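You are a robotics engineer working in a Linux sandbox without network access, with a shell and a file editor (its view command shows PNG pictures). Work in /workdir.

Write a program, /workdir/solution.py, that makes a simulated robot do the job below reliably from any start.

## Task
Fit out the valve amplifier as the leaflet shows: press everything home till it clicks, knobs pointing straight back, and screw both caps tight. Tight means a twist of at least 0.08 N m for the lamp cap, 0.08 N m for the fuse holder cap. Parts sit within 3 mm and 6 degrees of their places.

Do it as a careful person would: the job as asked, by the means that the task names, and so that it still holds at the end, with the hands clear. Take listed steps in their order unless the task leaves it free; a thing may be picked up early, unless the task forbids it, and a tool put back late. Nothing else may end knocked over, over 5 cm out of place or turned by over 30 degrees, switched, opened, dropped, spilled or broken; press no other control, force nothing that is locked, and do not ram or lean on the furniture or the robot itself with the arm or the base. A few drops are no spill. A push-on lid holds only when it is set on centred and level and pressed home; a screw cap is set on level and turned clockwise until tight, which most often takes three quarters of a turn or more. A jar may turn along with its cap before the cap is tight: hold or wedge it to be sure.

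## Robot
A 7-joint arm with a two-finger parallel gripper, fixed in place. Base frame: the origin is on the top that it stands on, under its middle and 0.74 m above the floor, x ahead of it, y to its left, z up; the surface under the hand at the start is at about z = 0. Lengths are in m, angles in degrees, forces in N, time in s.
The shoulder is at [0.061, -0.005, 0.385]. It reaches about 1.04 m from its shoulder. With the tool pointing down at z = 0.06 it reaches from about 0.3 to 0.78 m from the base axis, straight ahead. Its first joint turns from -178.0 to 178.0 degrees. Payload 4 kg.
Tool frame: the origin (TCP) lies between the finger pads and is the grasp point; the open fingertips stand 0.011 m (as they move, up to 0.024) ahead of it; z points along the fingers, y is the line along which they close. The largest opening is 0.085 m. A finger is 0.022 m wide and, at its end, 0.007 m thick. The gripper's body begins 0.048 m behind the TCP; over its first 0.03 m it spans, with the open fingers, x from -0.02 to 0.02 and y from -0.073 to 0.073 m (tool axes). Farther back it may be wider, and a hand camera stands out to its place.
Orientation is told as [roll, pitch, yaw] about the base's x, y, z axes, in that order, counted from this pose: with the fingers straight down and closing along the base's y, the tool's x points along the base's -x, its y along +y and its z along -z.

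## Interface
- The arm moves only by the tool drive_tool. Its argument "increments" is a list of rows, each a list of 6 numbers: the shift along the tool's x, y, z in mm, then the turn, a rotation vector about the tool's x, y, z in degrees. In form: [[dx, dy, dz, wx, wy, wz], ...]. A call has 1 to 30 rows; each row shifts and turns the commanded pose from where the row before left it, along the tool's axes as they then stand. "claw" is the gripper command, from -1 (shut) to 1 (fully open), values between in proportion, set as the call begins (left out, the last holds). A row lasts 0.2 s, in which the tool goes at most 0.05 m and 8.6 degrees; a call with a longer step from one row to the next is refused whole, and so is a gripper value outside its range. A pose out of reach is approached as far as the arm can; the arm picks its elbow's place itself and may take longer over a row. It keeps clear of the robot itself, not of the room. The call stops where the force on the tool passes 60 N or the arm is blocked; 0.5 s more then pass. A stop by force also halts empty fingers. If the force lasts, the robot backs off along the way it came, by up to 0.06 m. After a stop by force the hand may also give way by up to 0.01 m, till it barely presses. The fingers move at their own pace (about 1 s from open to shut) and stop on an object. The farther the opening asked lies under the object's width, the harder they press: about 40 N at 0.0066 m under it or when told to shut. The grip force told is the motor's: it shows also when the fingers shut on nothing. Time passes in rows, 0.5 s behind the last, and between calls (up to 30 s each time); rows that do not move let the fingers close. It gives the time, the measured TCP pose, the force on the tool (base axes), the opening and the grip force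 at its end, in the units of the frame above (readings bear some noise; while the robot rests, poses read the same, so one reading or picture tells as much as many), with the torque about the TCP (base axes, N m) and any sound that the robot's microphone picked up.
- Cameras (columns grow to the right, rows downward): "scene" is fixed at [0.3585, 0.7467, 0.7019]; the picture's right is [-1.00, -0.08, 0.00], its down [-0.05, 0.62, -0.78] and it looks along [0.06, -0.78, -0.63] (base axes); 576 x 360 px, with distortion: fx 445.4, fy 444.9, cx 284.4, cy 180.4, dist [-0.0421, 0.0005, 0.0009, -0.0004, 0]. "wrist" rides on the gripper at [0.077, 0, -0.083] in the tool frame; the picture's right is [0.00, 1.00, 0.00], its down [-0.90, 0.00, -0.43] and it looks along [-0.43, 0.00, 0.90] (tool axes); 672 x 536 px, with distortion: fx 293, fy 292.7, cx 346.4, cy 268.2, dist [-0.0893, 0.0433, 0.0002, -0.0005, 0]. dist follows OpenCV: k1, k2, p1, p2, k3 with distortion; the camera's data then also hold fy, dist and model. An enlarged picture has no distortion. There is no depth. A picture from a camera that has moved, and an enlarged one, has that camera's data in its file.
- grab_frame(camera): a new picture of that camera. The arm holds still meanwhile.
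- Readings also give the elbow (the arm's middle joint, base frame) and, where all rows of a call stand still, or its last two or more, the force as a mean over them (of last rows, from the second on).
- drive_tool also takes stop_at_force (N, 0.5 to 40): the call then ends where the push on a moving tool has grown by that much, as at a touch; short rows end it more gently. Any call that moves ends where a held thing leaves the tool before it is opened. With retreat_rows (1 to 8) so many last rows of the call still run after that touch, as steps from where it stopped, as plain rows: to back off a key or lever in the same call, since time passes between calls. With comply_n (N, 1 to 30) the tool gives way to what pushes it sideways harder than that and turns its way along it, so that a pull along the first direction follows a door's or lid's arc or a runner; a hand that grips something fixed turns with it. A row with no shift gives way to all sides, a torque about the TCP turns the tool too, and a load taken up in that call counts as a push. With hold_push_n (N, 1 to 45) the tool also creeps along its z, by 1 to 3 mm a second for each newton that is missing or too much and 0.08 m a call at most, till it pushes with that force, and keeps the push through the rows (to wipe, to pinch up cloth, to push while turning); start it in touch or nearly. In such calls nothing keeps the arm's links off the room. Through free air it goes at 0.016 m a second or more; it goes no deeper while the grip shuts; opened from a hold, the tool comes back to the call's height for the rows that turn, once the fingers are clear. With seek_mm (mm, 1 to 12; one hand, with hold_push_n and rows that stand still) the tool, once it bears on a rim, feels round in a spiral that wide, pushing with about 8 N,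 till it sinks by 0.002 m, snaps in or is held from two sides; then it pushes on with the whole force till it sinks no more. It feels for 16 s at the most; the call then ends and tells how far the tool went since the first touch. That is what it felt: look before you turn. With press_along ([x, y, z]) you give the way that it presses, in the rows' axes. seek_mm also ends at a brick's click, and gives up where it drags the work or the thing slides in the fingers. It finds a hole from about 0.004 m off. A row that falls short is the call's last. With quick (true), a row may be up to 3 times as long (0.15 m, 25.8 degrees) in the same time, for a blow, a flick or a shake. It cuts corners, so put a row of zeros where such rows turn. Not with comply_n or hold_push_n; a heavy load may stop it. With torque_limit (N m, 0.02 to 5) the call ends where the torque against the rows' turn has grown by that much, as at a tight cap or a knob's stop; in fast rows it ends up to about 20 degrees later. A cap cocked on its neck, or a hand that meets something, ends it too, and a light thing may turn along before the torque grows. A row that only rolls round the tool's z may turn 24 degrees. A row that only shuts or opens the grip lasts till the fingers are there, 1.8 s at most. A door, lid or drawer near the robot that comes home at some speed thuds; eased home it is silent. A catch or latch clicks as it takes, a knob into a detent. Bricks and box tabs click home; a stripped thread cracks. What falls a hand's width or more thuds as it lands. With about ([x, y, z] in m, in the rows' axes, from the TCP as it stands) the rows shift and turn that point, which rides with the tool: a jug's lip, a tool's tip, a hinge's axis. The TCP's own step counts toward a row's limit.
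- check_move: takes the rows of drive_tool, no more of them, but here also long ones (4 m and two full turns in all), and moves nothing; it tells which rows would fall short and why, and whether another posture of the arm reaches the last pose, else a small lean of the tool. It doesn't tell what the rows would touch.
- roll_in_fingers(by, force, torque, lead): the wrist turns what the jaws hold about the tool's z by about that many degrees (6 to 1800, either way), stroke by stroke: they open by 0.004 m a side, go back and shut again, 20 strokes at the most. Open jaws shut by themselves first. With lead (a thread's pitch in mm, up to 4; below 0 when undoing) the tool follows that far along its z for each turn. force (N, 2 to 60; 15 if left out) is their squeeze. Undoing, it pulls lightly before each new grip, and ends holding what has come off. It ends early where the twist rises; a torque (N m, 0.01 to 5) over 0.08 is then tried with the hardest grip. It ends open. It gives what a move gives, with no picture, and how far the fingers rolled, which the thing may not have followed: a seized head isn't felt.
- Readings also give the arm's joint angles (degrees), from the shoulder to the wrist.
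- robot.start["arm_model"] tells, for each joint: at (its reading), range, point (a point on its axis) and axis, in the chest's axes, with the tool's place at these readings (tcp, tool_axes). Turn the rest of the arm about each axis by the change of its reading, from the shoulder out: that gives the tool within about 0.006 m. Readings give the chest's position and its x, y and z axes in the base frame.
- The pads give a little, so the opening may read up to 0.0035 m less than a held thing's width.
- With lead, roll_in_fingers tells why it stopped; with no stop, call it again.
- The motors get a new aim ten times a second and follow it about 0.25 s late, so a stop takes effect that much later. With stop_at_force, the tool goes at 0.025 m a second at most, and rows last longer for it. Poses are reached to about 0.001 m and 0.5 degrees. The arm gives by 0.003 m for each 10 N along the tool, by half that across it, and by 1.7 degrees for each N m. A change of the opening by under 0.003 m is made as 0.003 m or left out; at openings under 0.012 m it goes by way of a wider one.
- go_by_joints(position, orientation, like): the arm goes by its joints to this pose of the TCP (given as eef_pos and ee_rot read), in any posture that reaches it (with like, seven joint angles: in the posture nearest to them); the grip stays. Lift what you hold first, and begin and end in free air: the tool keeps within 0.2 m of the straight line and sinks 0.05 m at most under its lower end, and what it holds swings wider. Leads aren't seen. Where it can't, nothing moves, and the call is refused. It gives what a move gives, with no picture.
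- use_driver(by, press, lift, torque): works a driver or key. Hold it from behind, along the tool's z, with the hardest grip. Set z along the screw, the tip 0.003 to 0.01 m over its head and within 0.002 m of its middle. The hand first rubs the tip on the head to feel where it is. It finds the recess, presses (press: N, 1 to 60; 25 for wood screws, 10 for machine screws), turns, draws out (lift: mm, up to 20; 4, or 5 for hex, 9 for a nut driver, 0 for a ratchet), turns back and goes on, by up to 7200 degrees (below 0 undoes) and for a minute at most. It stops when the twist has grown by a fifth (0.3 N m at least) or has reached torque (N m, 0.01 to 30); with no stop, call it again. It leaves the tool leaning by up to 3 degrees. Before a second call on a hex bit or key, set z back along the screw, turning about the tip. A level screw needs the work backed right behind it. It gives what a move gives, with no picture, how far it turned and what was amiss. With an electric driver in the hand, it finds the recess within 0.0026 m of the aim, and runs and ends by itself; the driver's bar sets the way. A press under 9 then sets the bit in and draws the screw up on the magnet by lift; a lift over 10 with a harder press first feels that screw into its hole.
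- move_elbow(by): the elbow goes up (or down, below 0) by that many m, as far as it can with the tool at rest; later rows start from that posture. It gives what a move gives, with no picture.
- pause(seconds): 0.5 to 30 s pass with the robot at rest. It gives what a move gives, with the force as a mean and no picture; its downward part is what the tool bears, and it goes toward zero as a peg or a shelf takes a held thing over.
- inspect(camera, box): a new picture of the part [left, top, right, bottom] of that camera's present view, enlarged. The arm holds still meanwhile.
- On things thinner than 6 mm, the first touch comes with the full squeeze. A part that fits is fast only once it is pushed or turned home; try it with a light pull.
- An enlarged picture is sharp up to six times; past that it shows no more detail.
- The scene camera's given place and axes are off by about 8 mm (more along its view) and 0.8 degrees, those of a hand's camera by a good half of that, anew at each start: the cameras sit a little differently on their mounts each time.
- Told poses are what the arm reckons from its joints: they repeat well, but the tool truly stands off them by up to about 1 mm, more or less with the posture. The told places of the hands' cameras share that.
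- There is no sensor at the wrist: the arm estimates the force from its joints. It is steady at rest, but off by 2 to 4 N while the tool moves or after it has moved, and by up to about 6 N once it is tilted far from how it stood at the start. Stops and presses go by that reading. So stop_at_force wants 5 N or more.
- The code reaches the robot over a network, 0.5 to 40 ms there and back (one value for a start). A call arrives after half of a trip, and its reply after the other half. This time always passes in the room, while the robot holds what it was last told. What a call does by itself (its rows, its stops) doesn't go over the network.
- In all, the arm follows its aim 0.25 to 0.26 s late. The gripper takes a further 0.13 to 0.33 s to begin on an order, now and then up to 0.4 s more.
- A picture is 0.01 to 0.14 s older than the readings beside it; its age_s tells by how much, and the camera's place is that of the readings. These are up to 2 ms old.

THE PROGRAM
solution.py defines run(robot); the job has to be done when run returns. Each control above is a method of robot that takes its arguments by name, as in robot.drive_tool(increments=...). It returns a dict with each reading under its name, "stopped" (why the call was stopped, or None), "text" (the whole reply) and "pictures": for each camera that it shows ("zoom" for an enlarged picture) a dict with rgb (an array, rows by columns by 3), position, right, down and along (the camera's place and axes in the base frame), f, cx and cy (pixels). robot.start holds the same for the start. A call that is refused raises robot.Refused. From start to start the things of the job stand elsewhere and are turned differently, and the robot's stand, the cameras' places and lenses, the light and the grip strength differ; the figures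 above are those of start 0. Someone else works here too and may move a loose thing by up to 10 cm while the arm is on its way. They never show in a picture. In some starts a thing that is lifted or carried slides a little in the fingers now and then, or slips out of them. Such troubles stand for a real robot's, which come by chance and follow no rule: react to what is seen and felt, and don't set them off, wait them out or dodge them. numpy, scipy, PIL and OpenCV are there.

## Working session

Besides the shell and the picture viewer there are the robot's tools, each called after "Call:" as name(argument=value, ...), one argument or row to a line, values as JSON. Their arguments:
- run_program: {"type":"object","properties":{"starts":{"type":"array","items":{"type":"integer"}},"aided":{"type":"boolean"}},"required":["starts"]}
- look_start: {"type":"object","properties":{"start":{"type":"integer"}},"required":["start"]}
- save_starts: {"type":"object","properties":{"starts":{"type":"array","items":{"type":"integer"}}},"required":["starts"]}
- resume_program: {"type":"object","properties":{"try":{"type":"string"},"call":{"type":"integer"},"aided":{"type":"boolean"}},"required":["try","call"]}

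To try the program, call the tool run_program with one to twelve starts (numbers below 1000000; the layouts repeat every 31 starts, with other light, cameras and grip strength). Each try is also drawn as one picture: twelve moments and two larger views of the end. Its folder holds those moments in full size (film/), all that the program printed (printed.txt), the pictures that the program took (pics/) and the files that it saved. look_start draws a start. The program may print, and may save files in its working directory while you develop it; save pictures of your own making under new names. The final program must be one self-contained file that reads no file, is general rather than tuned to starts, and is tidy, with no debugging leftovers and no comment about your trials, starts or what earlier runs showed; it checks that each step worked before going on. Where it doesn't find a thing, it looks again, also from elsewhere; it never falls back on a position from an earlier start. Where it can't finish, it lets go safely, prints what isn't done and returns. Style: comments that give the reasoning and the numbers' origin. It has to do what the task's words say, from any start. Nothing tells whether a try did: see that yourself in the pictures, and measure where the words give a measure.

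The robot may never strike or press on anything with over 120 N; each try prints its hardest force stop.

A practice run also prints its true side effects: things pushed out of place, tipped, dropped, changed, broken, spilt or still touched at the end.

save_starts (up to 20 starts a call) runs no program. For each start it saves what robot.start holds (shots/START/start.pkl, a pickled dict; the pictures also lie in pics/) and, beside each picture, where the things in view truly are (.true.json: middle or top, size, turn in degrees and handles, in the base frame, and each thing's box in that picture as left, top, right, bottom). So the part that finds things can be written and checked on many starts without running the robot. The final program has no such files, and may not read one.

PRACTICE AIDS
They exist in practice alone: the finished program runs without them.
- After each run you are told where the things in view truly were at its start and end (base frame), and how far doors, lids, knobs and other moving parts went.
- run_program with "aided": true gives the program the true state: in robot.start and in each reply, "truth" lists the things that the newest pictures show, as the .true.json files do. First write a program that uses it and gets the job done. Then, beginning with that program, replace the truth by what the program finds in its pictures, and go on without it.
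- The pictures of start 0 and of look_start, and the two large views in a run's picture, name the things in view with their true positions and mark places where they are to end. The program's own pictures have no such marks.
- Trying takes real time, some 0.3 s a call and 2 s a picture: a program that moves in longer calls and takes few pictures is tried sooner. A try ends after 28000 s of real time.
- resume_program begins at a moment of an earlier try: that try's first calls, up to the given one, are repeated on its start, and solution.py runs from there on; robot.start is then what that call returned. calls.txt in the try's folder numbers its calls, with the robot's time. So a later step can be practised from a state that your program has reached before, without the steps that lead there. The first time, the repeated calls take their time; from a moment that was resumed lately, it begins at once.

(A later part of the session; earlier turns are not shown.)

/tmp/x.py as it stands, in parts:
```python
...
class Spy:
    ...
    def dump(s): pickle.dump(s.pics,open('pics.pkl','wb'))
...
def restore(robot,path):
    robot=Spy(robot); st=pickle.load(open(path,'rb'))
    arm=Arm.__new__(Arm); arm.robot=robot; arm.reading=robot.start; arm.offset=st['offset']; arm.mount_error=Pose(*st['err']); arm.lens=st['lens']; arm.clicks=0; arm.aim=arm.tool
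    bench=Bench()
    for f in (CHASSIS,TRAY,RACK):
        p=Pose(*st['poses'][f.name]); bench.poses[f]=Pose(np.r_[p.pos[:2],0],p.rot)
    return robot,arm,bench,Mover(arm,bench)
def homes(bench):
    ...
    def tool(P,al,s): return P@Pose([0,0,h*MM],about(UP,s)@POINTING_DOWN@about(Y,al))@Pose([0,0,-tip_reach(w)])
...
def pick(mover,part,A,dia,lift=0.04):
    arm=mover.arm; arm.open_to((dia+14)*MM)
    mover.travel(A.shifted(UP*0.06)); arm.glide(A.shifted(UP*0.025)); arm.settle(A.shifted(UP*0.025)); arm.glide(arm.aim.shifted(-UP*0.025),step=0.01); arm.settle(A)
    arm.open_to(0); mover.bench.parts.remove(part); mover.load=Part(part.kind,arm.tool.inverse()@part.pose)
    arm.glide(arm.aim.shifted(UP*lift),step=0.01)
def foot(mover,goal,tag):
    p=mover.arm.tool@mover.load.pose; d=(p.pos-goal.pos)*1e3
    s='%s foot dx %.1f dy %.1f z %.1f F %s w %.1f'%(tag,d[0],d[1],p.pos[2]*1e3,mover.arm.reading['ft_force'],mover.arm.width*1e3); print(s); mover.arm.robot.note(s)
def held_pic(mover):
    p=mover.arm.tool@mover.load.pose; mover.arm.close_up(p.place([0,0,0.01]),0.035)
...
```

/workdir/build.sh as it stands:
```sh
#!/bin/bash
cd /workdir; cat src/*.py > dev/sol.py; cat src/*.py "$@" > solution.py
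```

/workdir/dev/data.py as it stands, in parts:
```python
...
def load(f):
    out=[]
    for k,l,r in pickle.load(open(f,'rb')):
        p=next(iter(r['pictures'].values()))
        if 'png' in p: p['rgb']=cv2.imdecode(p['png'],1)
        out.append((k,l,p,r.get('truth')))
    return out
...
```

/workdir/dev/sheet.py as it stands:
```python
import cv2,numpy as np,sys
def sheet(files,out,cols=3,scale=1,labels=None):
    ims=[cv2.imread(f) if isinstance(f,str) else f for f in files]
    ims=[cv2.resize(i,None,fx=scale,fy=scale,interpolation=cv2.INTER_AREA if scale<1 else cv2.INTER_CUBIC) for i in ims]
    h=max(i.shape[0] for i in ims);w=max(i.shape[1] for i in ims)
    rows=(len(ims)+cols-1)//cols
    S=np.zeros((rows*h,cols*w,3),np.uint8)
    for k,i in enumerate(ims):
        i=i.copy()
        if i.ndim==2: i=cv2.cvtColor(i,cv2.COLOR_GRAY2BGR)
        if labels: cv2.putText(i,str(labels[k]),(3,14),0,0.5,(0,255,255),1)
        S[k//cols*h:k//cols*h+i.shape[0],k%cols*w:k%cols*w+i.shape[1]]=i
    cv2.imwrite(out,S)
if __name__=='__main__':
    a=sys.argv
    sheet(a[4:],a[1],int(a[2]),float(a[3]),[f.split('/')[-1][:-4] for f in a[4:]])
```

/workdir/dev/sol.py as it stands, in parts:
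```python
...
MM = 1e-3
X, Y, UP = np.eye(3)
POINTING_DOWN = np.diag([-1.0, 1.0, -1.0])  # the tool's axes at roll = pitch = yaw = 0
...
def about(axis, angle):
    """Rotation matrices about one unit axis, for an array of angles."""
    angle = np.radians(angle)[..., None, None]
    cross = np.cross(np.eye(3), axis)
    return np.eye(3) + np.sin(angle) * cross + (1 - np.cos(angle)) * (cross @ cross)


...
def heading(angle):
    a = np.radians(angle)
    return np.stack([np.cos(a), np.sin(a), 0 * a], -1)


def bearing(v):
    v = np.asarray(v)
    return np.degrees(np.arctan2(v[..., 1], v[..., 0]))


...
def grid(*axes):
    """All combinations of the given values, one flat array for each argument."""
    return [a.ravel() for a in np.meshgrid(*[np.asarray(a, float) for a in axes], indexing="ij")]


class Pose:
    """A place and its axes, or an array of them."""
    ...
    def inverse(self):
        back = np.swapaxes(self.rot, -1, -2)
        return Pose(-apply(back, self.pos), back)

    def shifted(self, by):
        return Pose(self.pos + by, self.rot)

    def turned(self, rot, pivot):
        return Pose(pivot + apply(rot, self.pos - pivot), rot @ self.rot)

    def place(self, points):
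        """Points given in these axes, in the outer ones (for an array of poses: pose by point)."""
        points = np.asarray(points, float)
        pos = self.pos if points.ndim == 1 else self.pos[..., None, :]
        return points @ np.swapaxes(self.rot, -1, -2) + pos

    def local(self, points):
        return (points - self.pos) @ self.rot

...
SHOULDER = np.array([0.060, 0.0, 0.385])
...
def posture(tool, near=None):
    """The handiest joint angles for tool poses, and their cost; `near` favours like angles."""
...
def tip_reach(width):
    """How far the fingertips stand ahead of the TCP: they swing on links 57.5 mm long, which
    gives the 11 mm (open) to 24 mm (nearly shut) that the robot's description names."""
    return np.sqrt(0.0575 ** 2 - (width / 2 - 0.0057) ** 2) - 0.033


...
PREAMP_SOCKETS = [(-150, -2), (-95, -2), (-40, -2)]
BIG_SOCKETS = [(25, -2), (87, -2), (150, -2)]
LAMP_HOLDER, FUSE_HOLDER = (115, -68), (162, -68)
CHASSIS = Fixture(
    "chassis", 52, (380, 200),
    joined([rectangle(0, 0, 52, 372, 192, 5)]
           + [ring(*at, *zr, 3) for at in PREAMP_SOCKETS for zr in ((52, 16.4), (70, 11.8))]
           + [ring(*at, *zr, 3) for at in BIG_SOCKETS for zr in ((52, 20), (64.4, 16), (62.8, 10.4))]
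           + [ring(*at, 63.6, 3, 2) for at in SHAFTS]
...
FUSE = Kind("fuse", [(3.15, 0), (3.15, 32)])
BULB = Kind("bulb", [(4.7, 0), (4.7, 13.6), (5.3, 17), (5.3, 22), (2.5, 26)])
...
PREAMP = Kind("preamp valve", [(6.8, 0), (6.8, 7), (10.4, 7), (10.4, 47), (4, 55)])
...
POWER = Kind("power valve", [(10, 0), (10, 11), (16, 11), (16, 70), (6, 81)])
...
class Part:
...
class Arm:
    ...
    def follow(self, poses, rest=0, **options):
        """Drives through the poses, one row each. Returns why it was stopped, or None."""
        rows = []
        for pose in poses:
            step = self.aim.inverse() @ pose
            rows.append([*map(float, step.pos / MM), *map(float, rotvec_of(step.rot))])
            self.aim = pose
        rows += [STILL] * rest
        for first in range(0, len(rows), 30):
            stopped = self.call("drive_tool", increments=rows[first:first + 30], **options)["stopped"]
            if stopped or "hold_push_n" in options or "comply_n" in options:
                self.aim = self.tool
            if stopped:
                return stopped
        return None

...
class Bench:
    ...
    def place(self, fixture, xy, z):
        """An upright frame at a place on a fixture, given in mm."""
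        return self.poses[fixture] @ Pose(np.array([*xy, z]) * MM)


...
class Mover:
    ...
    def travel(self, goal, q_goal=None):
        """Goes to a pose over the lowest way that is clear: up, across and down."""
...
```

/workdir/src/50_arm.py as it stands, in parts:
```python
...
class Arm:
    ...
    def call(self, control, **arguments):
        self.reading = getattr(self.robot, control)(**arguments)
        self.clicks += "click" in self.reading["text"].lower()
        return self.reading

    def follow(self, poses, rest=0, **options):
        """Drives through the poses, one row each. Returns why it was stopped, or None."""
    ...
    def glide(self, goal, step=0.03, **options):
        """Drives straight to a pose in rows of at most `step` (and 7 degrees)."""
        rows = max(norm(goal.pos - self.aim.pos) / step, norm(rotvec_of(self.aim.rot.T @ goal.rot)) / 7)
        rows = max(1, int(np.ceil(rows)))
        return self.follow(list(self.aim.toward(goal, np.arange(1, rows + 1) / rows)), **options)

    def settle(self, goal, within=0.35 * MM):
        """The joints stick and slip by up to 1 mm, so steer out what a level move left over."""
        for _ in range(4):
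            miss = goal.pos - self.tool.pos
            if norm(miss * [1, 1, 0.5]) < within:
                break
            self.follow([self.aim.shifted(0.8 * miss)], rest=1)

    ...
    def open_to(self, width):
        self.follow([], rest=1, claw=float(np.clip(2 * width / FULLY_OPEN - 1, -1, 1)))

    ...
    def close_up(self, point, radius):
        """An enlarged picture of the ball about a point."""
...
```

```bash
cd /workdir && head -8 runs/009_start29/printed.txt; sed -e 's/ q \[[^]]*\]//; s/increments/n/; s/drive_tool/dt/; s/.press_along.: \[[^]]*\]//' runs/009_start29/log.txt | grep -nE "claw|hold_push|stop_at|STOP|stopp|sound|click" | cut -c1-420 | head -70
```

```text
plan knob alpha -8.0 150.0 150.0 cost 1.12
hover foot dx 0.2 dy 0.2 z 69.3 F [-0.8, -0.8, -0.3] w 20.8
touch foot dx -0.2 dy 0.5 z 56.3 F [-0.8, -0.6, 3.1] w 20.8
push 8 foot dx -0.1 dy 0.5 z 56.2 F [-1.1, -1.5, 7.6] w 20.8
push 15 foot dx -0.1 dy 0.5 z 56.1 F [-1.6, -3.1, 14.7] w 20.8
push 25 foot dx -0.3 dy 0.2 z 54.9 F [-3.3, -5.6, 24.7] w 20.8
push 35 foot dx -0.3 dy 0.1 z 47.9 F [-0.9, -0.4, 1.2] w 20.8
push 45 foot dx -0.3 dy 0.1 z 47.9 F [-0.7, 0.1, 2.1] w 20.4
1:1 dt {'n': 1, 'claw': -0.19} t 77.6 [0.2901, -0.1158, 0.2614] [-1.5, -14.6, -44.9] F [-0.6, -1.1, 0.5] T [0.26, -0.08, 0.14] w 0.0349 0.1 mean force: [-0.6, -1.12, 0.54]
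10:10 dt {'n': 1, 'claw': -1.0} t 90.3 [0.3011, -0.0476, 0.0375] [-0.2, -7.9, 170.1] F [-0.7, -0.9, 0.4] T [0.2, 0.05, 0.14] w 0.0208 38.9 mean force: [-0.69, -0.93, 0.32]
19:18 dt {'n': 5, 'stop_at_force': 6} t 101.4 [0.2144, 0.3638, 0.0858] [-0.4, -8.0, 150.4] F [-0.8, -0.6, 3.1] T [0.23, -0.1, 0.14] w 0.0208 38.4 stopped in row 5: the force on the tool changed by as much as was asked; the commanded pose now lies on the row's line, as far along as the tool got
21:19 dt {'n': 8, 'hold_push_n': 8, } t 103.5 [0.2145, 0.3638, 0.0857] [-0.4, -8.0, 150.4] F [-1.1, -1.5, 7.6] T [0.19, -0.09, 0.14] w 0.0208 38.9 mean force: [-1.01, -1.51, 7.5]
23:20 dt {'n': 8, 'hold_push_n': 15, } t 105.6 [0.2145, 0.3638, 0.0856] [-0.4, -8.1, 150.4] F [-1.6, -3.1, 14.7] T [0.17, -0.04, 0.14] w 0.0208 38.3 mean force: [-1.56, -3.03, 14.43]
25:21 dt {'n': 8, 'hold_push_n': 25, } t 107.7 [0.2144, 0.3635, 0.0844] [-0.4, -8.2, 150.6] F [-3.3, -5.6, 24.7] T [0.02, -0.06, 0.12] w 0.0208 38.8 mean force: [-3.15, -5.42, 23.41] | heard: snap
27:22 dt {'n': 8, 'hold_push_n': 35, } t 110.0 [0.2144, 0.3634, 0.0774] [-0.4, -8.2, 150.8] F [-0.9, -0.4, 1.2] T [0.1, -0.11, 0.24] w 0.0208 39.2 mean force: [-2.81, -6.03, 30.36] | stops so far: 1, the hardest at 60 N | stopped in row 8: the force on the tool passed its limit at 60 N (the readings are from after the stop); the commanded pose is now the measured one
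29:23 dt {'n': 8, 'hold_push_n': 45, } t 111.2 [0.2144, 0.3634, 0.0774] [-0.4, -8.2, 151.1] F [-0.7, 0.1, 2.1] T [0.2, 0.05, 0.28] w 0.0204 39.0 mean force: [-1.75, -4.2, 17.3] | stops so far: 2, the hardest at 60 N | stopped in row 4: the force on the tool passed its limit at 60 N (the readings are from after the stop); the commanded pose is now the measured one
32:25 dt {'n': 1, 'claw': -0.24} t 112.3 [0.2143, 0.3633, 0.0773] [-0.4, -8.3, 151.1] F [-0.2, 0.6, 0.4] T [0.12, 0.05, 0.2] w 0.0319 0.0 mean force: [-0.38, 0.58, 0.59] | stops so far: 2, the hardest at 60 N
35:28 dt {'n': 1, 'claw': -0.52} t 115.0 [0.2147, 0.3635, 0.1369] [-0.4, -8.3, 151.1] F [-0.9, -0.2, 0.4] T [0.14, -0.11, 0.06] w 0.0199 0.1 mean force: [-0.78, -0.23, 0.58] | stops so far: 2, the hardest at 60 N
47:40 dt {'n': 1, 'claw': -1.0} t 131.4 [0.2148, -0.1514, 0.0529] [0.0, -22.1, 134.9] F [-0.7, -0.9, -0.1] T [0.23, -0.24, 0.05] w 0.0061 37.2 mean force: [-0.62, -0.78, 0.08] | stops so far: 2, the hardest at 60 N
53:45 dt {'n': 7, 'stop_at_force': 6} t 138.4 [0.2213, 0.0509, 0.1] [-0.1, -22.0, -164.9] F [-0.3, 0.6, 0.9] T [0.12, 0.06, 0.02] w 0.0061 37.6 stops so far: 2, the hardest at 60 N | stopped in row 7: the force on the tool changed by as much as was asked; the commanded pose now lies on the row's line, as far along as the tool got
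55:46 dt {'n': 8, 'hold_push_n': 8, } t 140.6 [0.2216, 0.0508, 0.0998] [-0.1, -22.0, -164.9] F [0.9, 1.5, 6.8] T [0.12, 0.09, 0.02] w 0.0061 37.7 mean force: [0.61, 1.18, 7.39] | stops so far: 2, the hardest at 60 N
57:47 dt {'n': 8, 'hold_push_n': 15, } t 142.7 [0.2216, 0.0508, 0.0997] [-0.1, -22.0, -164.9] F [1.1, 1.6, 12.8] T [0.12, 0.1, 0.02] w 0.0061 37.3 mean force: [1.09, 1.66, 14.08] | stops so far: 2, the hardest at 60 N
59:48 dt {'n': 8, 'hold_push_n': 25, } t 144.8 [0.2217, 0.0509, 0.0997] [-0.1, -22.1, -164.9] F [1.6, 2.0, 24.8] T [0.13, 0.14, 0.01] w 0.0061 37.8 mean force: [1.55, 1.96, 23.85] | stops so far: 2, the hardest at 60 N
61:49 dt {'n': 8, 'hold_push_n': 35, } t 146.9 [0.2218, 0.0509, 0.0996] [-0.1, -22.2, -164.9] F [2.1, 2.2, 33.9] T [0.11, 0.18, 0.01] w 0.0061 37.8 mean force: [2.08, 2.27, 34.0] | stops so far: 2, the hardest at 60 N
63:50 dt {'n': 8, 'hold_push_n': 45, } t 149.0 [0.2218, 0.051, 0.0995] [-0.1, -22.2, -164.9] F [2.6, 2.6, 45.6] T [0.11, 0.21, 0.01] w 0.0061 37.5 mean force: [2.57, 2.6, 44.2] | stops so far: 2, the hardest at 60 N
66:52 dt {'n': 1, 'claw': -0.57} t 151.1 [0.2218, 0.0509, 0.0997] [-0.1, -22.2, -164.9] F [-0.5, 0.8, 0.4] T [0.11, -0.06, 0.15] w 0.0181 0.1 mean force: [-0.52, 0.85, 0.53] | stops so far: 2, the hardest at 60 N
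69:55 dt {'n': 1, 'claw': -0.42} t 154.0 [0.2205, 0.0504, 0.1444] [-0.1, -22.1, -164.9] F [-0.3, 0.5, 0.4] T [0.05, 0.06, 0.11] w 0.0248 0.2 mean force: [-0.26, 0.52, 0.38] | stops so far: 2, the hardest at 60 N
75:61 dt {'n': 1, 'claw': -1.0} t 161.9 [0.2127, -0.1899, 0.0478] [-0.1, -15.0, 135.1] F [-0.8, -0.5, 0.7] T [0.17, -0.22, 0.15] w 0.0101 39.3 mean force: [-0.8, -0.5, 0.64] | stops so far: 2, the hardest at 60 N
85:70 dt {'n': 5, 'stop_at_force': 6} t 172.7 [0.2178, 0.0982, 0.0932] [0.0, -14.9, -150.1] F [-0.7, -0.1, 2.3] T [0.24, -0.08, 0.06] w 0.0101 38.5 stops so far: 2, the hardest at 60 N | stopped in row 5: the force on the tool changed by as much as was asked; the commanded pose now lies on the row's line, as far along as the tool got
87:71 dt {'n': 8, 'hold_push_n': 8, } t 174.8 [0.2175, 0.0981, 0.0931] [0.0, -14.9, -150.1] F [-0.2, 0.3, 7.6] T [0.22, -0.06, 0.03] w 0.0101 38.8 mean force: [-0.15, 0.26, 7.16] | stops so far: 2, the hardest at 60 N
89:72 dt {'n': 8, 'hold_push_n': 15, } t 176.9 [0.2177, 0.0981, 0.093] [0.0, -15.0, -150.0] F [-0.8, 0.5, 13.7] T [0.14, 0.04, 0.05] w 0.0101 38.7 mean force: [-0.68, 0.53, 14.28] | stops so far: 2, the hardest at 60 N
91:73 dt {'n': 8, 'hold_push_n': 25, } t 179.0 [0.2178, 0.098, 0.0929] [0.0, -15.1, -150.0] F [-1.5, 1.3, 25.3] T [-0.01, -0.11, 0.0] w 0.0101 39.0 mean force: [-0.85, 1.14, 24.21] | stops so far: 2, the hardest at 60 N
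93:74 dt {'n': 8, 'hold_push_n': 35, } t 181.1 [0.2177, 0.0984, 0.0906] [0.0, -15.1, -150.0] F [0.1, 2.3, 30.7] T [-0.11, -0.02, 0.06] w 0.0101 39.0 mean force: [-0.38, 2.0, 31.87] | heard: snap | stops so far: 2, the hardest at 60 N
95:75 dt {'n': 8, 'hold_push_n': 45, } t 183.2 [0.2177, 0.0983, 0.0903] [-0.2, -15.0, -149.9] F [0.1, 2.3, 43.5] T [0.08, -0.01, 0.07] w 0.0101 39.1 mean force: [0.2, 2.4, 43.59] | stops so far: 2, the hardest at 60 N
98:77 dt {'n': 1, 'claw': -0.47} t 184.8 [0.2176, 0.0983, 0.0902] [-0.1, -14.9, -150.0] F [-1.3, -0.2, 1.5] T [0.15, -0.11, 0.06] w 0.0231 0.0 mean force: [-1.1, -0.11, 1.74] | stops so far: 2, the hardest at 60 N
101:80 dt {'n': 1, 'claw': -0.18} t 187.5 [0.2169, 0.0979, 0.1359] [-0.1, -14.9, -150.0] F [0.0, 0.0, 0.6] T [0.2, 0.07, 0.1] w 0.0353 0.1 mean force: [0.03, 0.0, 0.63] | stops so far: 2, the hardest at 60 N
114:93 dt {'n': 1, 'claw': -1.0} t 204.1 [0.2386, 0.4617, 0.0675] [-0.1, -0.1, -44.9] F [0.1, 0.2, 0.7] T [0.07, -0.08, 0.14] w 0.0204 38.2 mean force: [0.04, 0.25, 0.72] | stops so far: 2, the hardest at 60 N
121:99 dt {'n': 6, 'stop_at_force': 6} t 211.8 [0.2785, 0.2504, 0.1135] [-0.2, 0.0, 0.1] F [-0.8, 0.8, 2.3] T [-0.14, -0.08, 0.2] w 0.0204 39.1 stops so far: 2, the hardest at 60 N | stopped in row 6: the force on the tool changed by as much as was asked; the commanded pose now lies on the row's line, as far along as the tool got
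123:100 dt {'n': 8, 'hold_push_n': 8, } t 213.9 [0.2787, 0.2506, 0.113] [-0.1, 0.0, 0.1] F [-1.2, -0.4, 7.9] T [-0.03, -0.03, 0.1] w 0.0204 38.9 mean force: [-1.26, -0.25, 7.31] | stops so far: 2, the hardest at 60 N
125:101 dt {'n': 8, 'hold_push_n': 15, } t 216.0 [0.2789, 0.2502, 0.1106] [-0.2, 0.0, 0.1] F [-2.4, -0.7, 13.7] T [-0.12, 0.01, 0.15] w 0.0204 38.7 mean force: [-2.05, -0.88, 12.84] | stops so far: 2, the hardest at 60 N
127:102 dt {'n': 8, 'hold_push_n': 25, } t 218.1 [0.2787, 0.25, 0.1073] [-0.1, 0.0, 0.1] F [-3.4, -2.7, 25.0] T [-0.07, 0.17, 0.12] w 0.0204 37.7 mean force: [-3.14, -2.44, 22.56] | heard: snap | stops so far: 2, the hardest at 60 N
129:103 dt {'n': 8, 'hold_push_n': 35, } t 220.2 [0.2787, 0.25, 0.1072] [0.0, -0.1, 0.1] F [-4.2, -4.0, 32.9] T [-0.09, 0.18, 0.12] w 0.0204 38.8 mean force: [-4.31, -4.01, 34.11] | stops so far: 2, the hardest at 60 N
131:104 dt {'n': 8, 'hold_push_n': 45, } t 222.3 [0.2792, 0.2501, 0.1015] [-0.1, -0.2, 0.1] F [-6.9, -5.4, 42.5] T [-0.21, -0.27, 0.11] w 0.0204 38.5 mean force: [-6.19, -5.59, 40.81] | stops so far: 2, the hardest at 60 N
134:106 dt {'n': 1, 'claw': -0.23} t 223.9 [0.2791, 0.25, 0.1015] [-0.2, -0.3, 0.1] F [-3.1, 1.3, 0.2] T [-0.12, -0.42, 0.08] w 0.0332 0.0 mean force: [-3.22, 1.2, 0.65] | stops so far: 2, the hardest at 60 N
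137:109 dt {'n': 1, 'claw': 0.0} t 226.4 [0.2789, 0.2498, 0.1456] [0.3, -0.1, 0.1] F [0.7, -0.1, 1.0] T [0.13, 0.03, 0.11] w 0.0433 0.1 mean force: [0.61, 0.19, 0.67] | stops so far: 2, the hardest at 60 N
149:121 dt {'n': 1, 'claw': -1.0} t 241.2 [0.3478, -0.1804, 0.0722] [-0.1, -0.2, -89.7] F [0.8, -2.8, 2.2] T [0.53, 0.15, 0.22] w 0.0288 39.2 mean force: [0.83, -2.69, 2.02] | stops so far: 2, the hardest at 60 N
151:123 dt {'n': 16} t 245.0 [0.395, 0.0178, 0.2021] [-0.3, -0.3, -50.8] F [-0.5, 0.0, 0.3] T [0.16, -0.15, 0.15] w 0.0 28.7 heard: thud | stops so far: 2, the hardest at 60 N | stopped in row 9: the held thing left the tool; the commanded pose is now the measured one
161:132 dt {'n': 15, 'stop_at_force': 6} t 256.4 [0.2785, 0.2504, 0.1316] [-0.1, -0.2, 0.1] F [-1.3, 0.3, 0.9] T [0.1, -0.11, 0.04] w 0.0 28.9 stops so far: 2, the hardest at 60 N | stopped in row 13: the force on the tool changed by as much as was asked; the commanded pose now lies on the row's line, as far along as the tool got
163:133 dt {'n': 8, 'hold_push_n': 8, } t 258.5 [0.2785, 0.2504, 0.1314] [-0.1, -0.2, 0.1] F [-2.1, -0.8, 7.9] T [0.07, -0.1, 0.03] w 0.0 29.1 mean force: [-1.99, -0.83, 7.31] | stops so far: 2, the hardest at 60 N
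165:134 dt {'n': 8, 'hold_push_n': 15, } t 260.6 [0.2785, 0.2504, 0.1313] [-0.1, -0.2, 0.1] F [-2.9, -1.8, 13.6] T [0.06, -0.08, 0.03] w 0.0 29.3 mean force: [-2.93, -1.96, 14.41] | stops so far: 2, the hardest at 60 N
167:135 dt {'n': 8, 'hold_push_n': 25, } t 262.7 [0.2785, 0.2504, 0.1312] [-0.1, -0.3, 0.1] F [-4.1, -3.2, 23.8] T [0.02, -0.03, 0.03] w 0.0 29.4 mean force: [-4.13, -3.3, 24.07] | stops so far: 2, the hardest at 60 N
169:136 dt {'n': 8, 'hold_push_n': 35, } t 264.8 [0.2785, 0.2505, 0.1311] [-0.1, -0.3, 0.2] F [-5.4, -4.7, 34.3] T [-0.02, 0.01, 0.01] w 0.0 28.8 mean force: [-5.4, -4.65, 34.09] | stops so far: 2, the hardest at 60 N
171:137 dt {'n': 8, 'hold_push_n': 45, } t 266.9 [0.2785, 0.2505, 0.1311] [0.0, -0.4, 0.2] F [-6.9, -6.3, 46.9] T [-0.07, 0.06, 0.02] w 0.0 28.6 mean force: [-6.71, -6.04, 44.55] | stops so far: 2, the hardest at 60 N
174:139 dt {'n': 1, 'claw': -0.04} t 269.2 [0.2786, 0.2503, 0.1314] [-0.1, -0.2, 0.1] F [0.1, -0.5, 1.2] T [0.05, -0.01, 0.18] w 0.0407 0.0 mean force: [0.19, -0.48, 1.33] | stops so far: 2, the hardest at 60 N
177:142 dt {'n': 1, 'claw': 0.08} t 271.9 [0.2782, 0.2501, 0.1733] [-0.1, -0.2, 0.1] F [-0.3, -0.4, 1.0] T [0.18, -0.02, 0.12] w 0.046 0.1 mean force: [-0.2, -0.41, 0.95] | stops so far: 2, the hardest at 60 N
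190:155 dt {'n': 1, 'claw': -1.0} t 289.2 [0.3013, 0.5217, 0.0779] [0.0, 0.2, -89.8] F [-0.3, -0.6, 2.1] T [0.16, 0.01, 0.05] w 0.0283 38.6 mean force: [-0.37, -0.58, 1.94] | stops so far: 2, the hardest at 60 N
202:166 dt {'n': 5, 'stop_at_force': 6} t 303.6 [0.2777, 0.1863, 0.1308] [-0.2, 0.1, 0.0] F [-0.4, -0.8, 0.9] T [0.13, -0.09, 0.09] w 0.0283 38.4 stops so far: 2, the hardest at 60 N | stopped in row 4: the force on the tool changed by as much as was asked; the commanded pose now lies on the row's line, as far along as the tool got
204:167 dt {'n': 8, 'hold_push_n': 8, } t 305.7 [0.2779, 0.186, 0.1285] [-0.4, 0.1, -0.1] F [-0.5, -2.2, 4.5] T [0.1, 0.08, 0.15] w 0.0283 38.7 mean force: [-0.57, -2.12, 5.41] | stops so far: 2, the hardest at 60 N
206:168 dt {'n': 8, 'hold_push_n': 15, } t 307.8 [0.2779, 0.1861, 0.1271] [-0.5, 0.0, -0.1] F [-1.0, -4.5, 14.3] T [0.08, -0.24, 0.17] w 0.0283 38.9 mean force: [-0.94, -4.34, 13.04] | stops so far: 2, the hardest at 60 N
208:169 dt {'n': 8, 'hold_push_n': 25, } t 309.9 [0.2779, 0.1857, 0.1223] [-0.3, 0.0, -0.1] F [-1.1, -5.5, 24.1] T [0.03, -0.05, 0.27] w 0.0283 38.9 mean force: [-1.13, -5.16, 21.49] | heard: snap | stops so far: 2, the hardest at 60 N
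210:170 dt {'n': 8, 'hold_push_n': 35, } t 312.0 [0.278, 0.1854, 0.1222] [-0.1, 0.0, -0.1] F [-2.1, -6.7, 34.8] T [0.09, 0.0, 0.28] w 0.0283 38.6 mean force: [-2.07, -6.56, 34.05] | stops so far: 2, the hardest at 60 N
212:171 dt {'n': 8, 'hold_push_n': 45, } t 314.1 [0.278, 0.1852, 0.1219] [-0.2, -0.2, -0.1] F [-3.5, -6.9, 42.5] T [0.05, -0.21, 0.2] w 0.0283 38.7 mean force: [-3.22, -7.08, 43.56] | stops so far: 2, the hardest at 60 N
215:173 dt {'n': 1, 'claw': 0.04} t 315.7 [0.2779, 0.185, 0.1219] [-0.2, -0.2, 0.0] F [-0.4, -1.0, 1.6] T [0.1, -0.05, 0.27] w 0.0441 0.1 mean force: [-0.41, -1.09, 1.76] | stops so far: 2, the hardest at 60 N
```

```bash
cd /workdir && python3 dev/sheet.py view/a.png 6 0.45 $(ls runs/009_start29/pics/*zoom*.png | tail -18)
```

```text
(no output)
```

View /workdir/view/a.png

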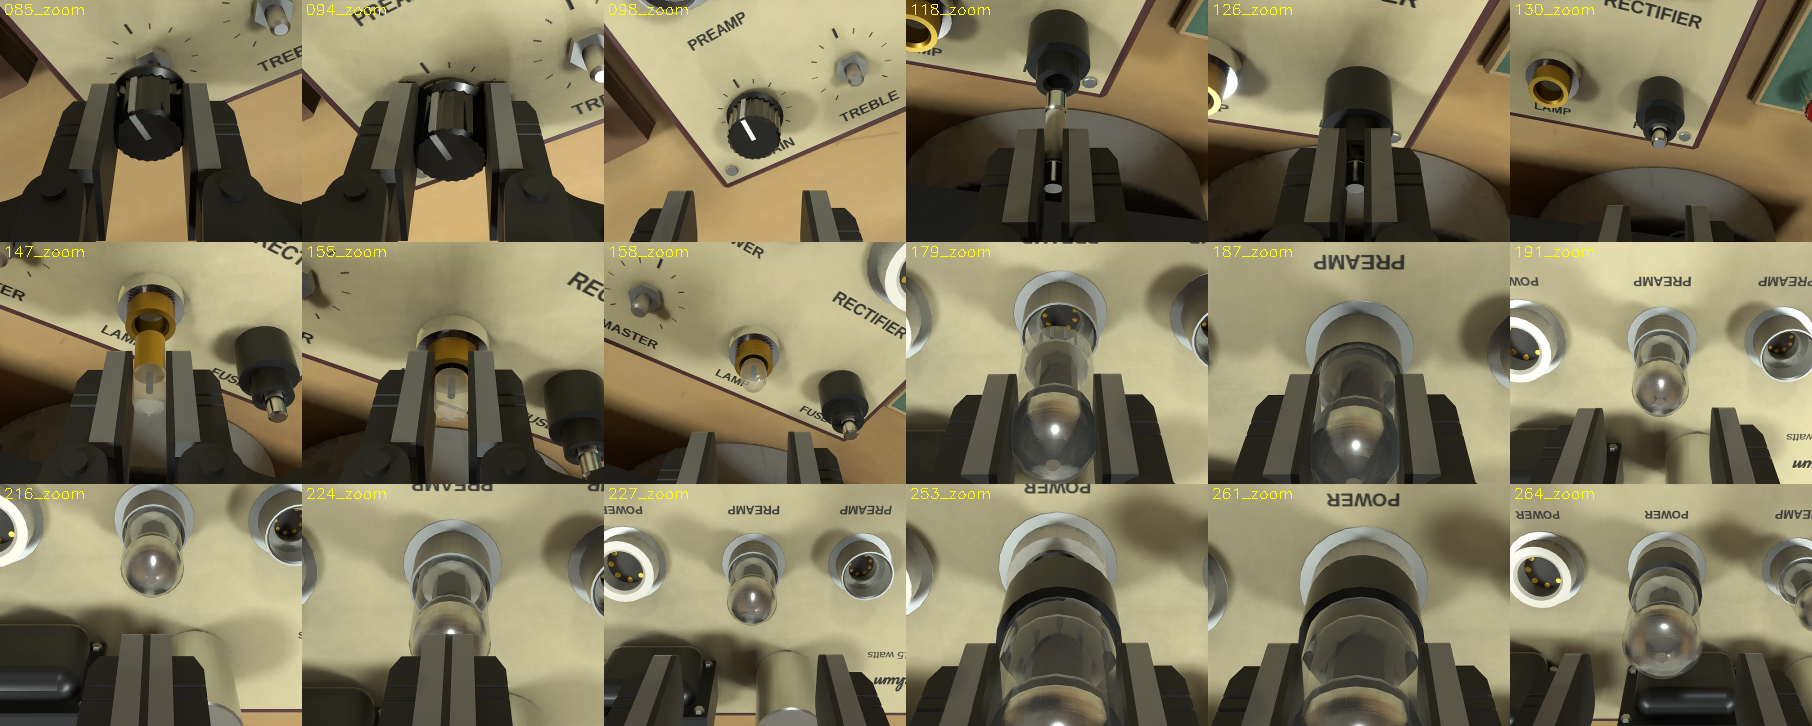

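```bash
cd /workdir
tail -3 runs/009_start29/calls.txt; head -2 runs/009_start29/calls.txt; wc -l runs/009_start29/calls.txt
python3 - <<'EOF'
import pickle
L=pickle.load(open('/workdir/runs/009_start29/pics.pkl','rb'))
for i in (2,5,8,11,17):
    print(L[i][0],[(t.get('name'),t.get('middle'),t.get('turn'),t.get('size')) for t in L[i][4]])
print(L[5][4][0])
EOF
```

```text
225 315.7 s drive_tool
226 317.2 s drive_tool
227 317.2 s inspect
1 3.9 s drive_tool
2 5.8 s go_by_joints
227 runs/009_start29/calls.txt
k0 [('amplifier chassis', None, None, [0.38, 0.2, 0.114]), ('preamp valve', None, None, [0.021, 0.021, 0.055]), ('valve shield', None, None, [0.029, 0.029, 0.062]), ('preamp valve', None, None, [0.021, 0.021, 0.055]), ('preamp valve', None, None, [0.021, 0.021, 0.055]), ('valve shield', None, None, [0.029, 0.029, 0.062]), ('power valve', None, None, [0.032, 0.032, 0.081]), ('power valve', None, None, [0.032, 0.032, 0.081]), ('rectifier valve', None, None, [0.032, 0.032, 0.091]), ('amplifier knob', None, None, [0.021, 0.021, 0.018]), ('amplifier knob', None, None, [0.021, 0.021, 0.018]), ('amplifier knob', None, None, [0.021, 0.021, 0.018]), ('amplifier knob', None, None, [0.021, 0.021, 0.018]), ('amplifier knob', None, None, [0.021, 0.021, 0.018]), ('amplifier knob', None, None, [0.021, 0.021, 0.018]), ('lamp cap', None, None, [0.023, 0.023, 0.03])]
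fuse [('amplifier chassis', None, None, [0.38, 0.2, 0.114]), ('mains fuse', None, None, [0.006, 0.006, 0.032]), ('preamp valve', None, None, [0.021, 0.021, 0.055]), ('valve shield', None, None, [0.029, 0.029, 0.062]), ('preamp valve', None, None, [0.021, 0.021, 0.055]), ('preamp valve', None, None, [0.021, 0.021, 0.055]), ('valve shield', None, None, [0.029, 0.029, 0.062]), ('power valve', None, None, [0.032, 0.032, 0.081]), ('power valve', None, None, [0.032, 0.032, 0.081]), ('rectifier valve', None, None, [0.032, 0.032, 0.091]), ('amplifier knob', None, None, [0.021, 0.021, 0.018]), ('amplifier knob', None, None, [0.021, 0.021, 0.018]), ('amplifier knob', None, None, [0.021, 0.021, 0.018]), ('amplifier knob', None, None, [0.021, 0.021, 0.018]), ('amplifier knob', None, None, [0.021, 0.021, 0.018]), ('amplifier knob', None, None, [0.021, 0.021, 0.018])]
bulb [('amplifier chassis', None, None, [0.38, 0.2, 0.114]), ('mains fuse', None, None, [0.006, 0.006, 0.032]), ('preamp valve', None, None, [0.021, 0.021, 0.055]), ('valve shield', None, None, [0.029, 0.029, 0.062]), ('preamp valve', None, None, [0.021, 0.021, 0.055]), ('preamp valve', None, None, [0.021, 0.021, 0.055]), ('valve shield', None, None, [0.029, 0.029, 0.062]), ('power valve', None, None, [0.032, 0.032, 0.081]), ('power valve', None, None, [0.032, 0.032, 0.081]), ('rectifier valve', None, None, [0.032, 0.032, 0.091]), ('amplifier knob', None, None, [0.021, 0.021, 0.018]), ('amplifier knob', None, None, [0.021, 0.021, 0.018]), ('amplifier knob', None, None, [0.021, 0.021, 0.018]), ('amplifier knob', None, None, [0.021, 0.021, 0.018]), ('amplifier knob', None, None, [0.021, 0.021, 0.018]), ('amplifier knob', None, None, [0.021, 0.021, 0.018])]
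p2 [('amplifier chassis', None, None, [0.38, 0.2, 0.114]), ('preamp valve', None, None, [0.021, 0.021, 0.055]), ('valve shield', None, None, [0.029, 0.029, 0.062]), ('preamp valve', None, None, [0.021, 0.021, 0.055]), ('preamp valve', None, None, [0.021, 0.021, 0.055]), ('valve shield', None, None, [0.029, 0.029, 0.062]), ('power valve', None, None, [0.032, 0.032, 0.081]), ('power valve', None, None, [0.032, 0.032, 0.081]), ('rectifier valve', None, None, [0.032, 0.032, 0.091]), ('amplifier knob', None, None, [0.021, 0.021, 0.018]), ('amplifier knob', None, None, [0.021, 0.021, 0.018]), ('amplifier knob', None, None, [0.021, 0.021, 0.018]), ('amplifier knob', None, None, [0.021, 0.021, 0.018]), ('amplifier knob', None, None, [0.021, 0.021, 0.018]), ('amplifier knob', None, None, [0.021, 0.021, 0.018]), ('lamp cap', None, None, [0.023, 0.023, 0.03])]
b1 [('amplifier chassis', None, None, [0.38, 0.2, 0.114]), ('preamp valve', None, None, [0.021, 0.021, 0.055]), ('valve shield', None, None, [0.029, 0.029, 0.062]), ('preamp valve', None, None, [0.021, 0.021, 0.055]), ('preamp valve', None, None, [0.021, 0.021, 0.055]), ('valve shield', None, None, [0.029, 0.029, 0.062]), ('power valve', None, None, [0.032, 0.032, 0.081]), ('power valve', None, None, [0.032, 0.032, 0.081]), ('rectifier valve', None, None, [0.032, 0.032, 0.091]), ('amplifier knob', None, None, [0.021, 0.021, 0.018]), ('amplifier knob', None, None, [0.021, 0.021, 0.018]), ('amplifier knob', None, None, [0.021, 0.021, 0.018]), ('amplifier knob', None, None, [0.021, 0.021, 0.018]), ('amplifier knob', None, None, [0.021, 0.021, 0.018]), ('amplifier knob', None, None, [0.021, 0.021, 0.018]), ('lamp cap', None, None, [0.023, 0.023, 0.03])]
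{'name': 'amplifier chassis', 'centre': [0.28, 0.21, 0.057], 'size': [0.38, 0.2, 0.114], 'yaw': -90.0, 'tilt': 0, 'foot_top_z': [0.0, 0.114]}
```

```bash
cd /workdir && sed -i 's/self.clicks += "click" in self.reading\["text"\].lower()/self.clicks += any(sound in str(self.reading.get("heard")) for sound in ("snap", "click"))/' src/50_arm.py && cat >> dev/exp.py <<'EOF'
def tool_at(P,h,w,al,s): return P@Pose([0,0,h*MM],about(UP,s)@POINTING_DOWN@about(Y,al))@Pose([0,0,-tip_reach(w)])
def press_top(mover,P,forces=(10,20,30,40,45)):
    arm=mover.arm; arm.open_to(0)
    al,s=grid((0,8,-8,15,-15,22,-22,30,-30),np.arange(0,360,15)); T=tool_at(P,0,0,al,s); c=posture(T)[1]+np.abs(al)/4; T=T[c.argmin()]
    mover.travel(T.shifted(UP*.03)); arm.glide(T.shifted(UP*.005),step=.01); arm.settle(T.shifted(UP*.005))
    arm.glide(arm.aim.shifted(-UP*.015),step=.004,stop_at_force=6)
    along=(arm.tool.rot.T@-UP).tolist()
    for f in forces:
        c=arm.clicks; arm.follow([],rest=6,hold_push_n=f,press_along=along)
        print('top push',f,((arm.tool.place([0,0,tip_reach(0)])-P.pos)*1e3).round(1),arm.reading['ft_force'],arm.reading.get('heard'))
        if arm.clicks>c: break
    arm.glide(arm.tool.shifted(UP*.04),step=.01)
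def truth_of(robot,name):
    return [(t['centre'],t['yaw'],t['tilt']) for t in robot.last.get('truth',[]) if t['name']==name]
EOF
cat > dev/e3.py <<'EOF'
def run(robot):
    robot,arm,bench,mover=restore(robot,'/workdir/runs/008_start29/state.pkl'); P=homes(bench)
    for n in ('k0','fuse','bulb','p2','shield','b1'): bench.parts.remove(P[n])
    bench.parts+=[Part(PREAMP,bench.place(CHASSIS,PREAMP_SOCKETS[2],53)),Part(POWER,bench.place(CHASSIS,BIG_SOCKETS[0],53)),Part(FUSE,bench.place(CHASSIS,FUSE_HOLDER,52)),Part(BULB,bench.place(CHASSIS,LAMP_HOLDER,52))]
    try:
      press_top(mover,bench.place(CHASSIS,FUSE_HOLDER,84),(10,20,30,40))
      for name,xy,mouth,h,dia in (('lcap',LAMP_HOLDER,66,9,22.6),('fcap',FUSE_HOLDER,76,8,20.8)):
        part=P[name]; goal=bench.place(CHASSIS,xy,mouth); robot.tag=name; al=-25.
        s=np.arange(0,360,5.); ok=np.isfinite(posture(tool_at(goal,h,dia*MM,al,s))[1]); print(s[ok])
        mid=bearing(goal.local(2*goal.pos-SHOULDER)); 
        s=np.arange(0,360,5.); c=posture(tool_at(goal,h,dia*MM,al,s))[1]; mid=bearing(heading(s[ok]).mean(0))
        c=posture(tool_at(part.pose,h,dia*MM,al,s))[1]; A=tool_at(part.pose,h,dia*MM,al,s[c.argmin()])
        pick(mover,part,A,dia)
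        T=tool_at(goal,h,dia*MM,al,mid+45); mover.load.pose=T.inverse()@goal
        mover.travel(T.shifted(UP*0.04)); arm.glide(T.shifted(UP*.012),step=0.01); arm.settle(T.shifted(UP*.012)); foot(mover,goal,'hover'); held_pic(mover)
        arm.glide(arm.aim.shifted(-UP*.022),step=0.004,stop_at_force=5); foot(mover,goal,'touch')
        along=(arm.tool.rot.T@-UP).tolist()
        for stroke in range(7):
            for part_stroke in range(3):
                st=arm.follow([arm.aim.turned(about(UP,-5.*k),goal.pos) for k in range(1,7)],hold_push_n=6,press_along=along,torque_limit=0.15)
                foot(mover,goal,'%d.%d yaw %.0f T %s %s %s %s'%(stroke,part_stroke,(arm.tool@mover.load.pose).yaw,arm.reading['ft_torque'],(st or '')[:60],arm.reading.get('heard'),truth_of(robot,'lamp cap') if name=='lcap' else ''))
                if st: break
            held_pic(mover)
            z=(arm.tool@mover.load.pose).pos[2]
            arm.open_to((dia+8)*MM)
            if st: break
            G=Pose([*goal.pos[:2],z],goal.rot); arm.aim=arm.tool
            arm.follow([tool_at(G,h,dia*MM,al,mid-45+7.5*k) for k in range(1,13)]); arm.settle(tool_at(G,h,dia*MM,al,mid+45)); arm.open_to(0)
        mover.load=None; arm.aim=arm.tool; arm.glide(arm.tool.shifted(UP*.06)); arm.close_up(goal.pos,0.04)
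    finally:
        robot.dump()
EOF
cat dev/tools.py dev/exp.py dev/e3.py > /tmp/x.py; ./build.sh /tmp/x.py
```

```text
(no output)
```

Call:
resume_program(
  try="009_start29",
  call=227,
  aided=true,
)

```text
start 29: the program ran to its end; ended at 401 s after 63 calls; force stops 2, the hardest at 60 N; side effects: none; picture: runs/010_start29/film.png
truly, at the start (base frame, m): amplifier chassis middle [0.28, 0.21, 0.057], turned -90.0 degrees; preamp valve middle [0.238, 0.582, 0.041], turned -90.0 degrees; valve shield middle [0.51, -0.083, 0.014], turned -8.0 degrees; preamp valve middle [0.238, 0.522, 0.041], turned -90.0 degrees; preamp valve middle [0.238, 0.462, 0.041], turned -90.0 degrees; valve shield middle [0.348, -0.18, 0.039], turned -90.0 degrees; power valve middle [0.3, 0.582, 0.05], turned -90.0 degrees; power valve middle [0.3, 0.522, 0.05], turned -90.0 degrees; rectifier valve middle [0.3, 0.462, 0.055], turned -90.0 degrees; amplifier knob middle [0.298, -0.047, 0.017], turned -70.0 degrees; amplifier knob middle [0.298, -0.109, 0.017], turned -125.0 degrees; amplifier knob middle [0.298, -0.171, 0.017], turned -40.0 degrees; amplifier knob middle [0.255, -0.059, 0.017], turned -100.0 degrees; amplifier knob middle [0.255, -0.121, 0.017], turned -60.0 degrees; amplifier knob middle [0.255, -0.183, 0.017], turned -145.0 degrees; lamp cap middle [0.21, -0.045, 0.023], turned -90.0 degrees
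truly, at the end (base frame, m): amplifier chassis middle [0.277, 0.204, 0.057], turned -90.0 degrees; preamp valve middle [0.238, 0.582, 0.041], turned -90.0 degrees; valve shield middle [0.51, -0.083, 0.014], turned -8.0 degrees; preamp valve middle [0.238, 0.522, 0.041], turned -90.0 degrees; valve shield middle [0.274, 0.245, 0.085], turned 3.0 degrees; power valve middle [0.3, 0.582, 0.05], turned -90.0 degrees; power valve middle [0.25, 0.133, 0.069], turned -44.0 degrees; rectifier valve middle [0.3, 0.462, 0.055], turned -90.0 degrees; amplifier knob middle [0.208, 0.359, 0.064], turned -90.0 degrees; amplifier knob middle [0.298, -0.109, 0.017], turned -125.0 degrees; amplifier knob middle [0.298, -0.171, 0.017], turned -40.0 degrees; amplifier knob middle [0.255, -0.059, 0.017], turned -100.0 degrees; amplifier knob middle [0.255, -0.121, 0.017], turned -60.0 degrees; amplifier knob middle [0.255, -0.183, 0.017], turned -145.0 degrees; lamp cap middle [0.21, 0.089, 0.076], turned -24.0 degrees; fuse holder cap middle [0.213, 0.047, 0.082], turned -49.0 degrees
top push 10 [-0.  -0.3 -2.2] [1.3, 0.5, 10.0] None
top push 20 [ 0.2 -0.2 -2.6] [1.3, 0.0, 19.7] None
top push 30 [ 0.1 -0.  -3. ] [1.9, 0.3, 28.6] None
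top push 40 [ 0.   0.1 -4. ] [3.5, 1.8, 40.0] None
[  0.   5.  10.  15.  20. 225. 230. 235. 240. 245. 250. 255. 260. 265.
 270. 275. 280. 285. 290. 295. 300. 305. 310. 315. 320. 325. 330. 335.
 340. 345. 350. 355.]
hover foot dx -0.1 dy -0.3 z 78.1 F [2.3, -0.3, 1.2] w 22.1
touch foot dx -0.0 dy -0.3 z 78.2 F [1.0, 0.1, 1.7] w 22.1
0.0 yaw -104 T [0.07, 0.22, 0.07] stopped in row 5: the torque grew by the amount asked; the c None [] foot dx 0.2 dy -0.9 z 77.8 F [0.0, -0.8, 0.9] w 22.1
[220. 225. 230. 235. 240. 245. 250. 255. 260. 265. 270. 275. 280. 285.
 290. 295. 300. 305. 310. 315. 320. 325. 330. 335. 340. 345. 350. 355.]
hover foot dx -0.4 dy 0.1 z 88.3 F [-1.4, -0.3, 0.3] w 20.8
touch foot dx -0.5 dy -0.5 z 76.2 F [-0.1, -1.5, 0.1] w 20.8
0.0 yaw -120 T [-0.1, -0.04, 0.02]  None  foot dx 0.3 dy -0.2 z 76.4 F [0.8, -2.6, 6.8] w 20.8
0.1 yaw -146 T [0.22, 0.22, 0.08] stopped in row 6: the torque grew by the amount asked; the c None  foot dx 0.3 dy -0.8 z 76.4 F [0.7, -1.2, 0.6] w 20.8
```

```bash
cd /workdir; cat runs/010_start29/printed.txt
```

```text
top push 10 [-0.  -0.3 -2.2] [1.3, 0.5, 10.0] None
top push 20 [ 0.2 -0.2 -2.6] [1.3, 0.0, 19.7] None
top push 30 [ 0.1 -0.  -3. ] [1.9, 0.3, 28.6] None
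top push 40 [ 0.   0.1 -4. ] [3.5, 1.8, 40.0] None
[  0.   5.  10.  15.  20. 225. 230. 235. 240. 245. 250. 255. 260. 265.
 270. 275. 280. 285. 290. 295. 300. 305. 310. 315. 320. 325. 330. 335.
 340. 345. 350. 355.]
hover foot dx -0.1 dy -0.3 z 78.1 F [2.3, -0.3, 1.2] w 22.1
touch foot dx -0.0 dy -0.3 z 78.2 F [1.0, 0.1, 1.7] w 22.1
0.0 yaw -104 T [0.07, 0.22, 0.07] stopped in row 5: the torque grew by the amount asked; the c None [] foot dx 0.2 dy -0.9 z 77.8 F [0.0, -0.8, 0.9] w 22.1
[220. 225. 230. 235. 240. 245. 250. 255. 260. 265. 270. 275. 280. 285.
 290. 295. 300. 305. 310. 315. 320. 325. 330. 335. 340. 345. 350. 355.]
hover foot dx -0.4 dy 0.1 z 88.3 F [-1.4, -0.3, 0.3] w 20.8
touch foot dx -0.5 dy -0.5 z 76.2 F [-0.1, -1.5, 0.1] w 20.8
0.0 yaw -120 T [-0.1, -0.04, 0.02]  None  foot dx 0.3 dy -0.2 z 76.4 F [0.8, -2.6, 6.8] w 20.8
0.1 yaw -146 T [0.22, 0.22, 0.08] stopped in row 6: the torque grew by the amount asked; the c None  foot dx 0.3 dy -0.8 z 76.4 F [0.7, -1.2, 0.6] w 20.8
```

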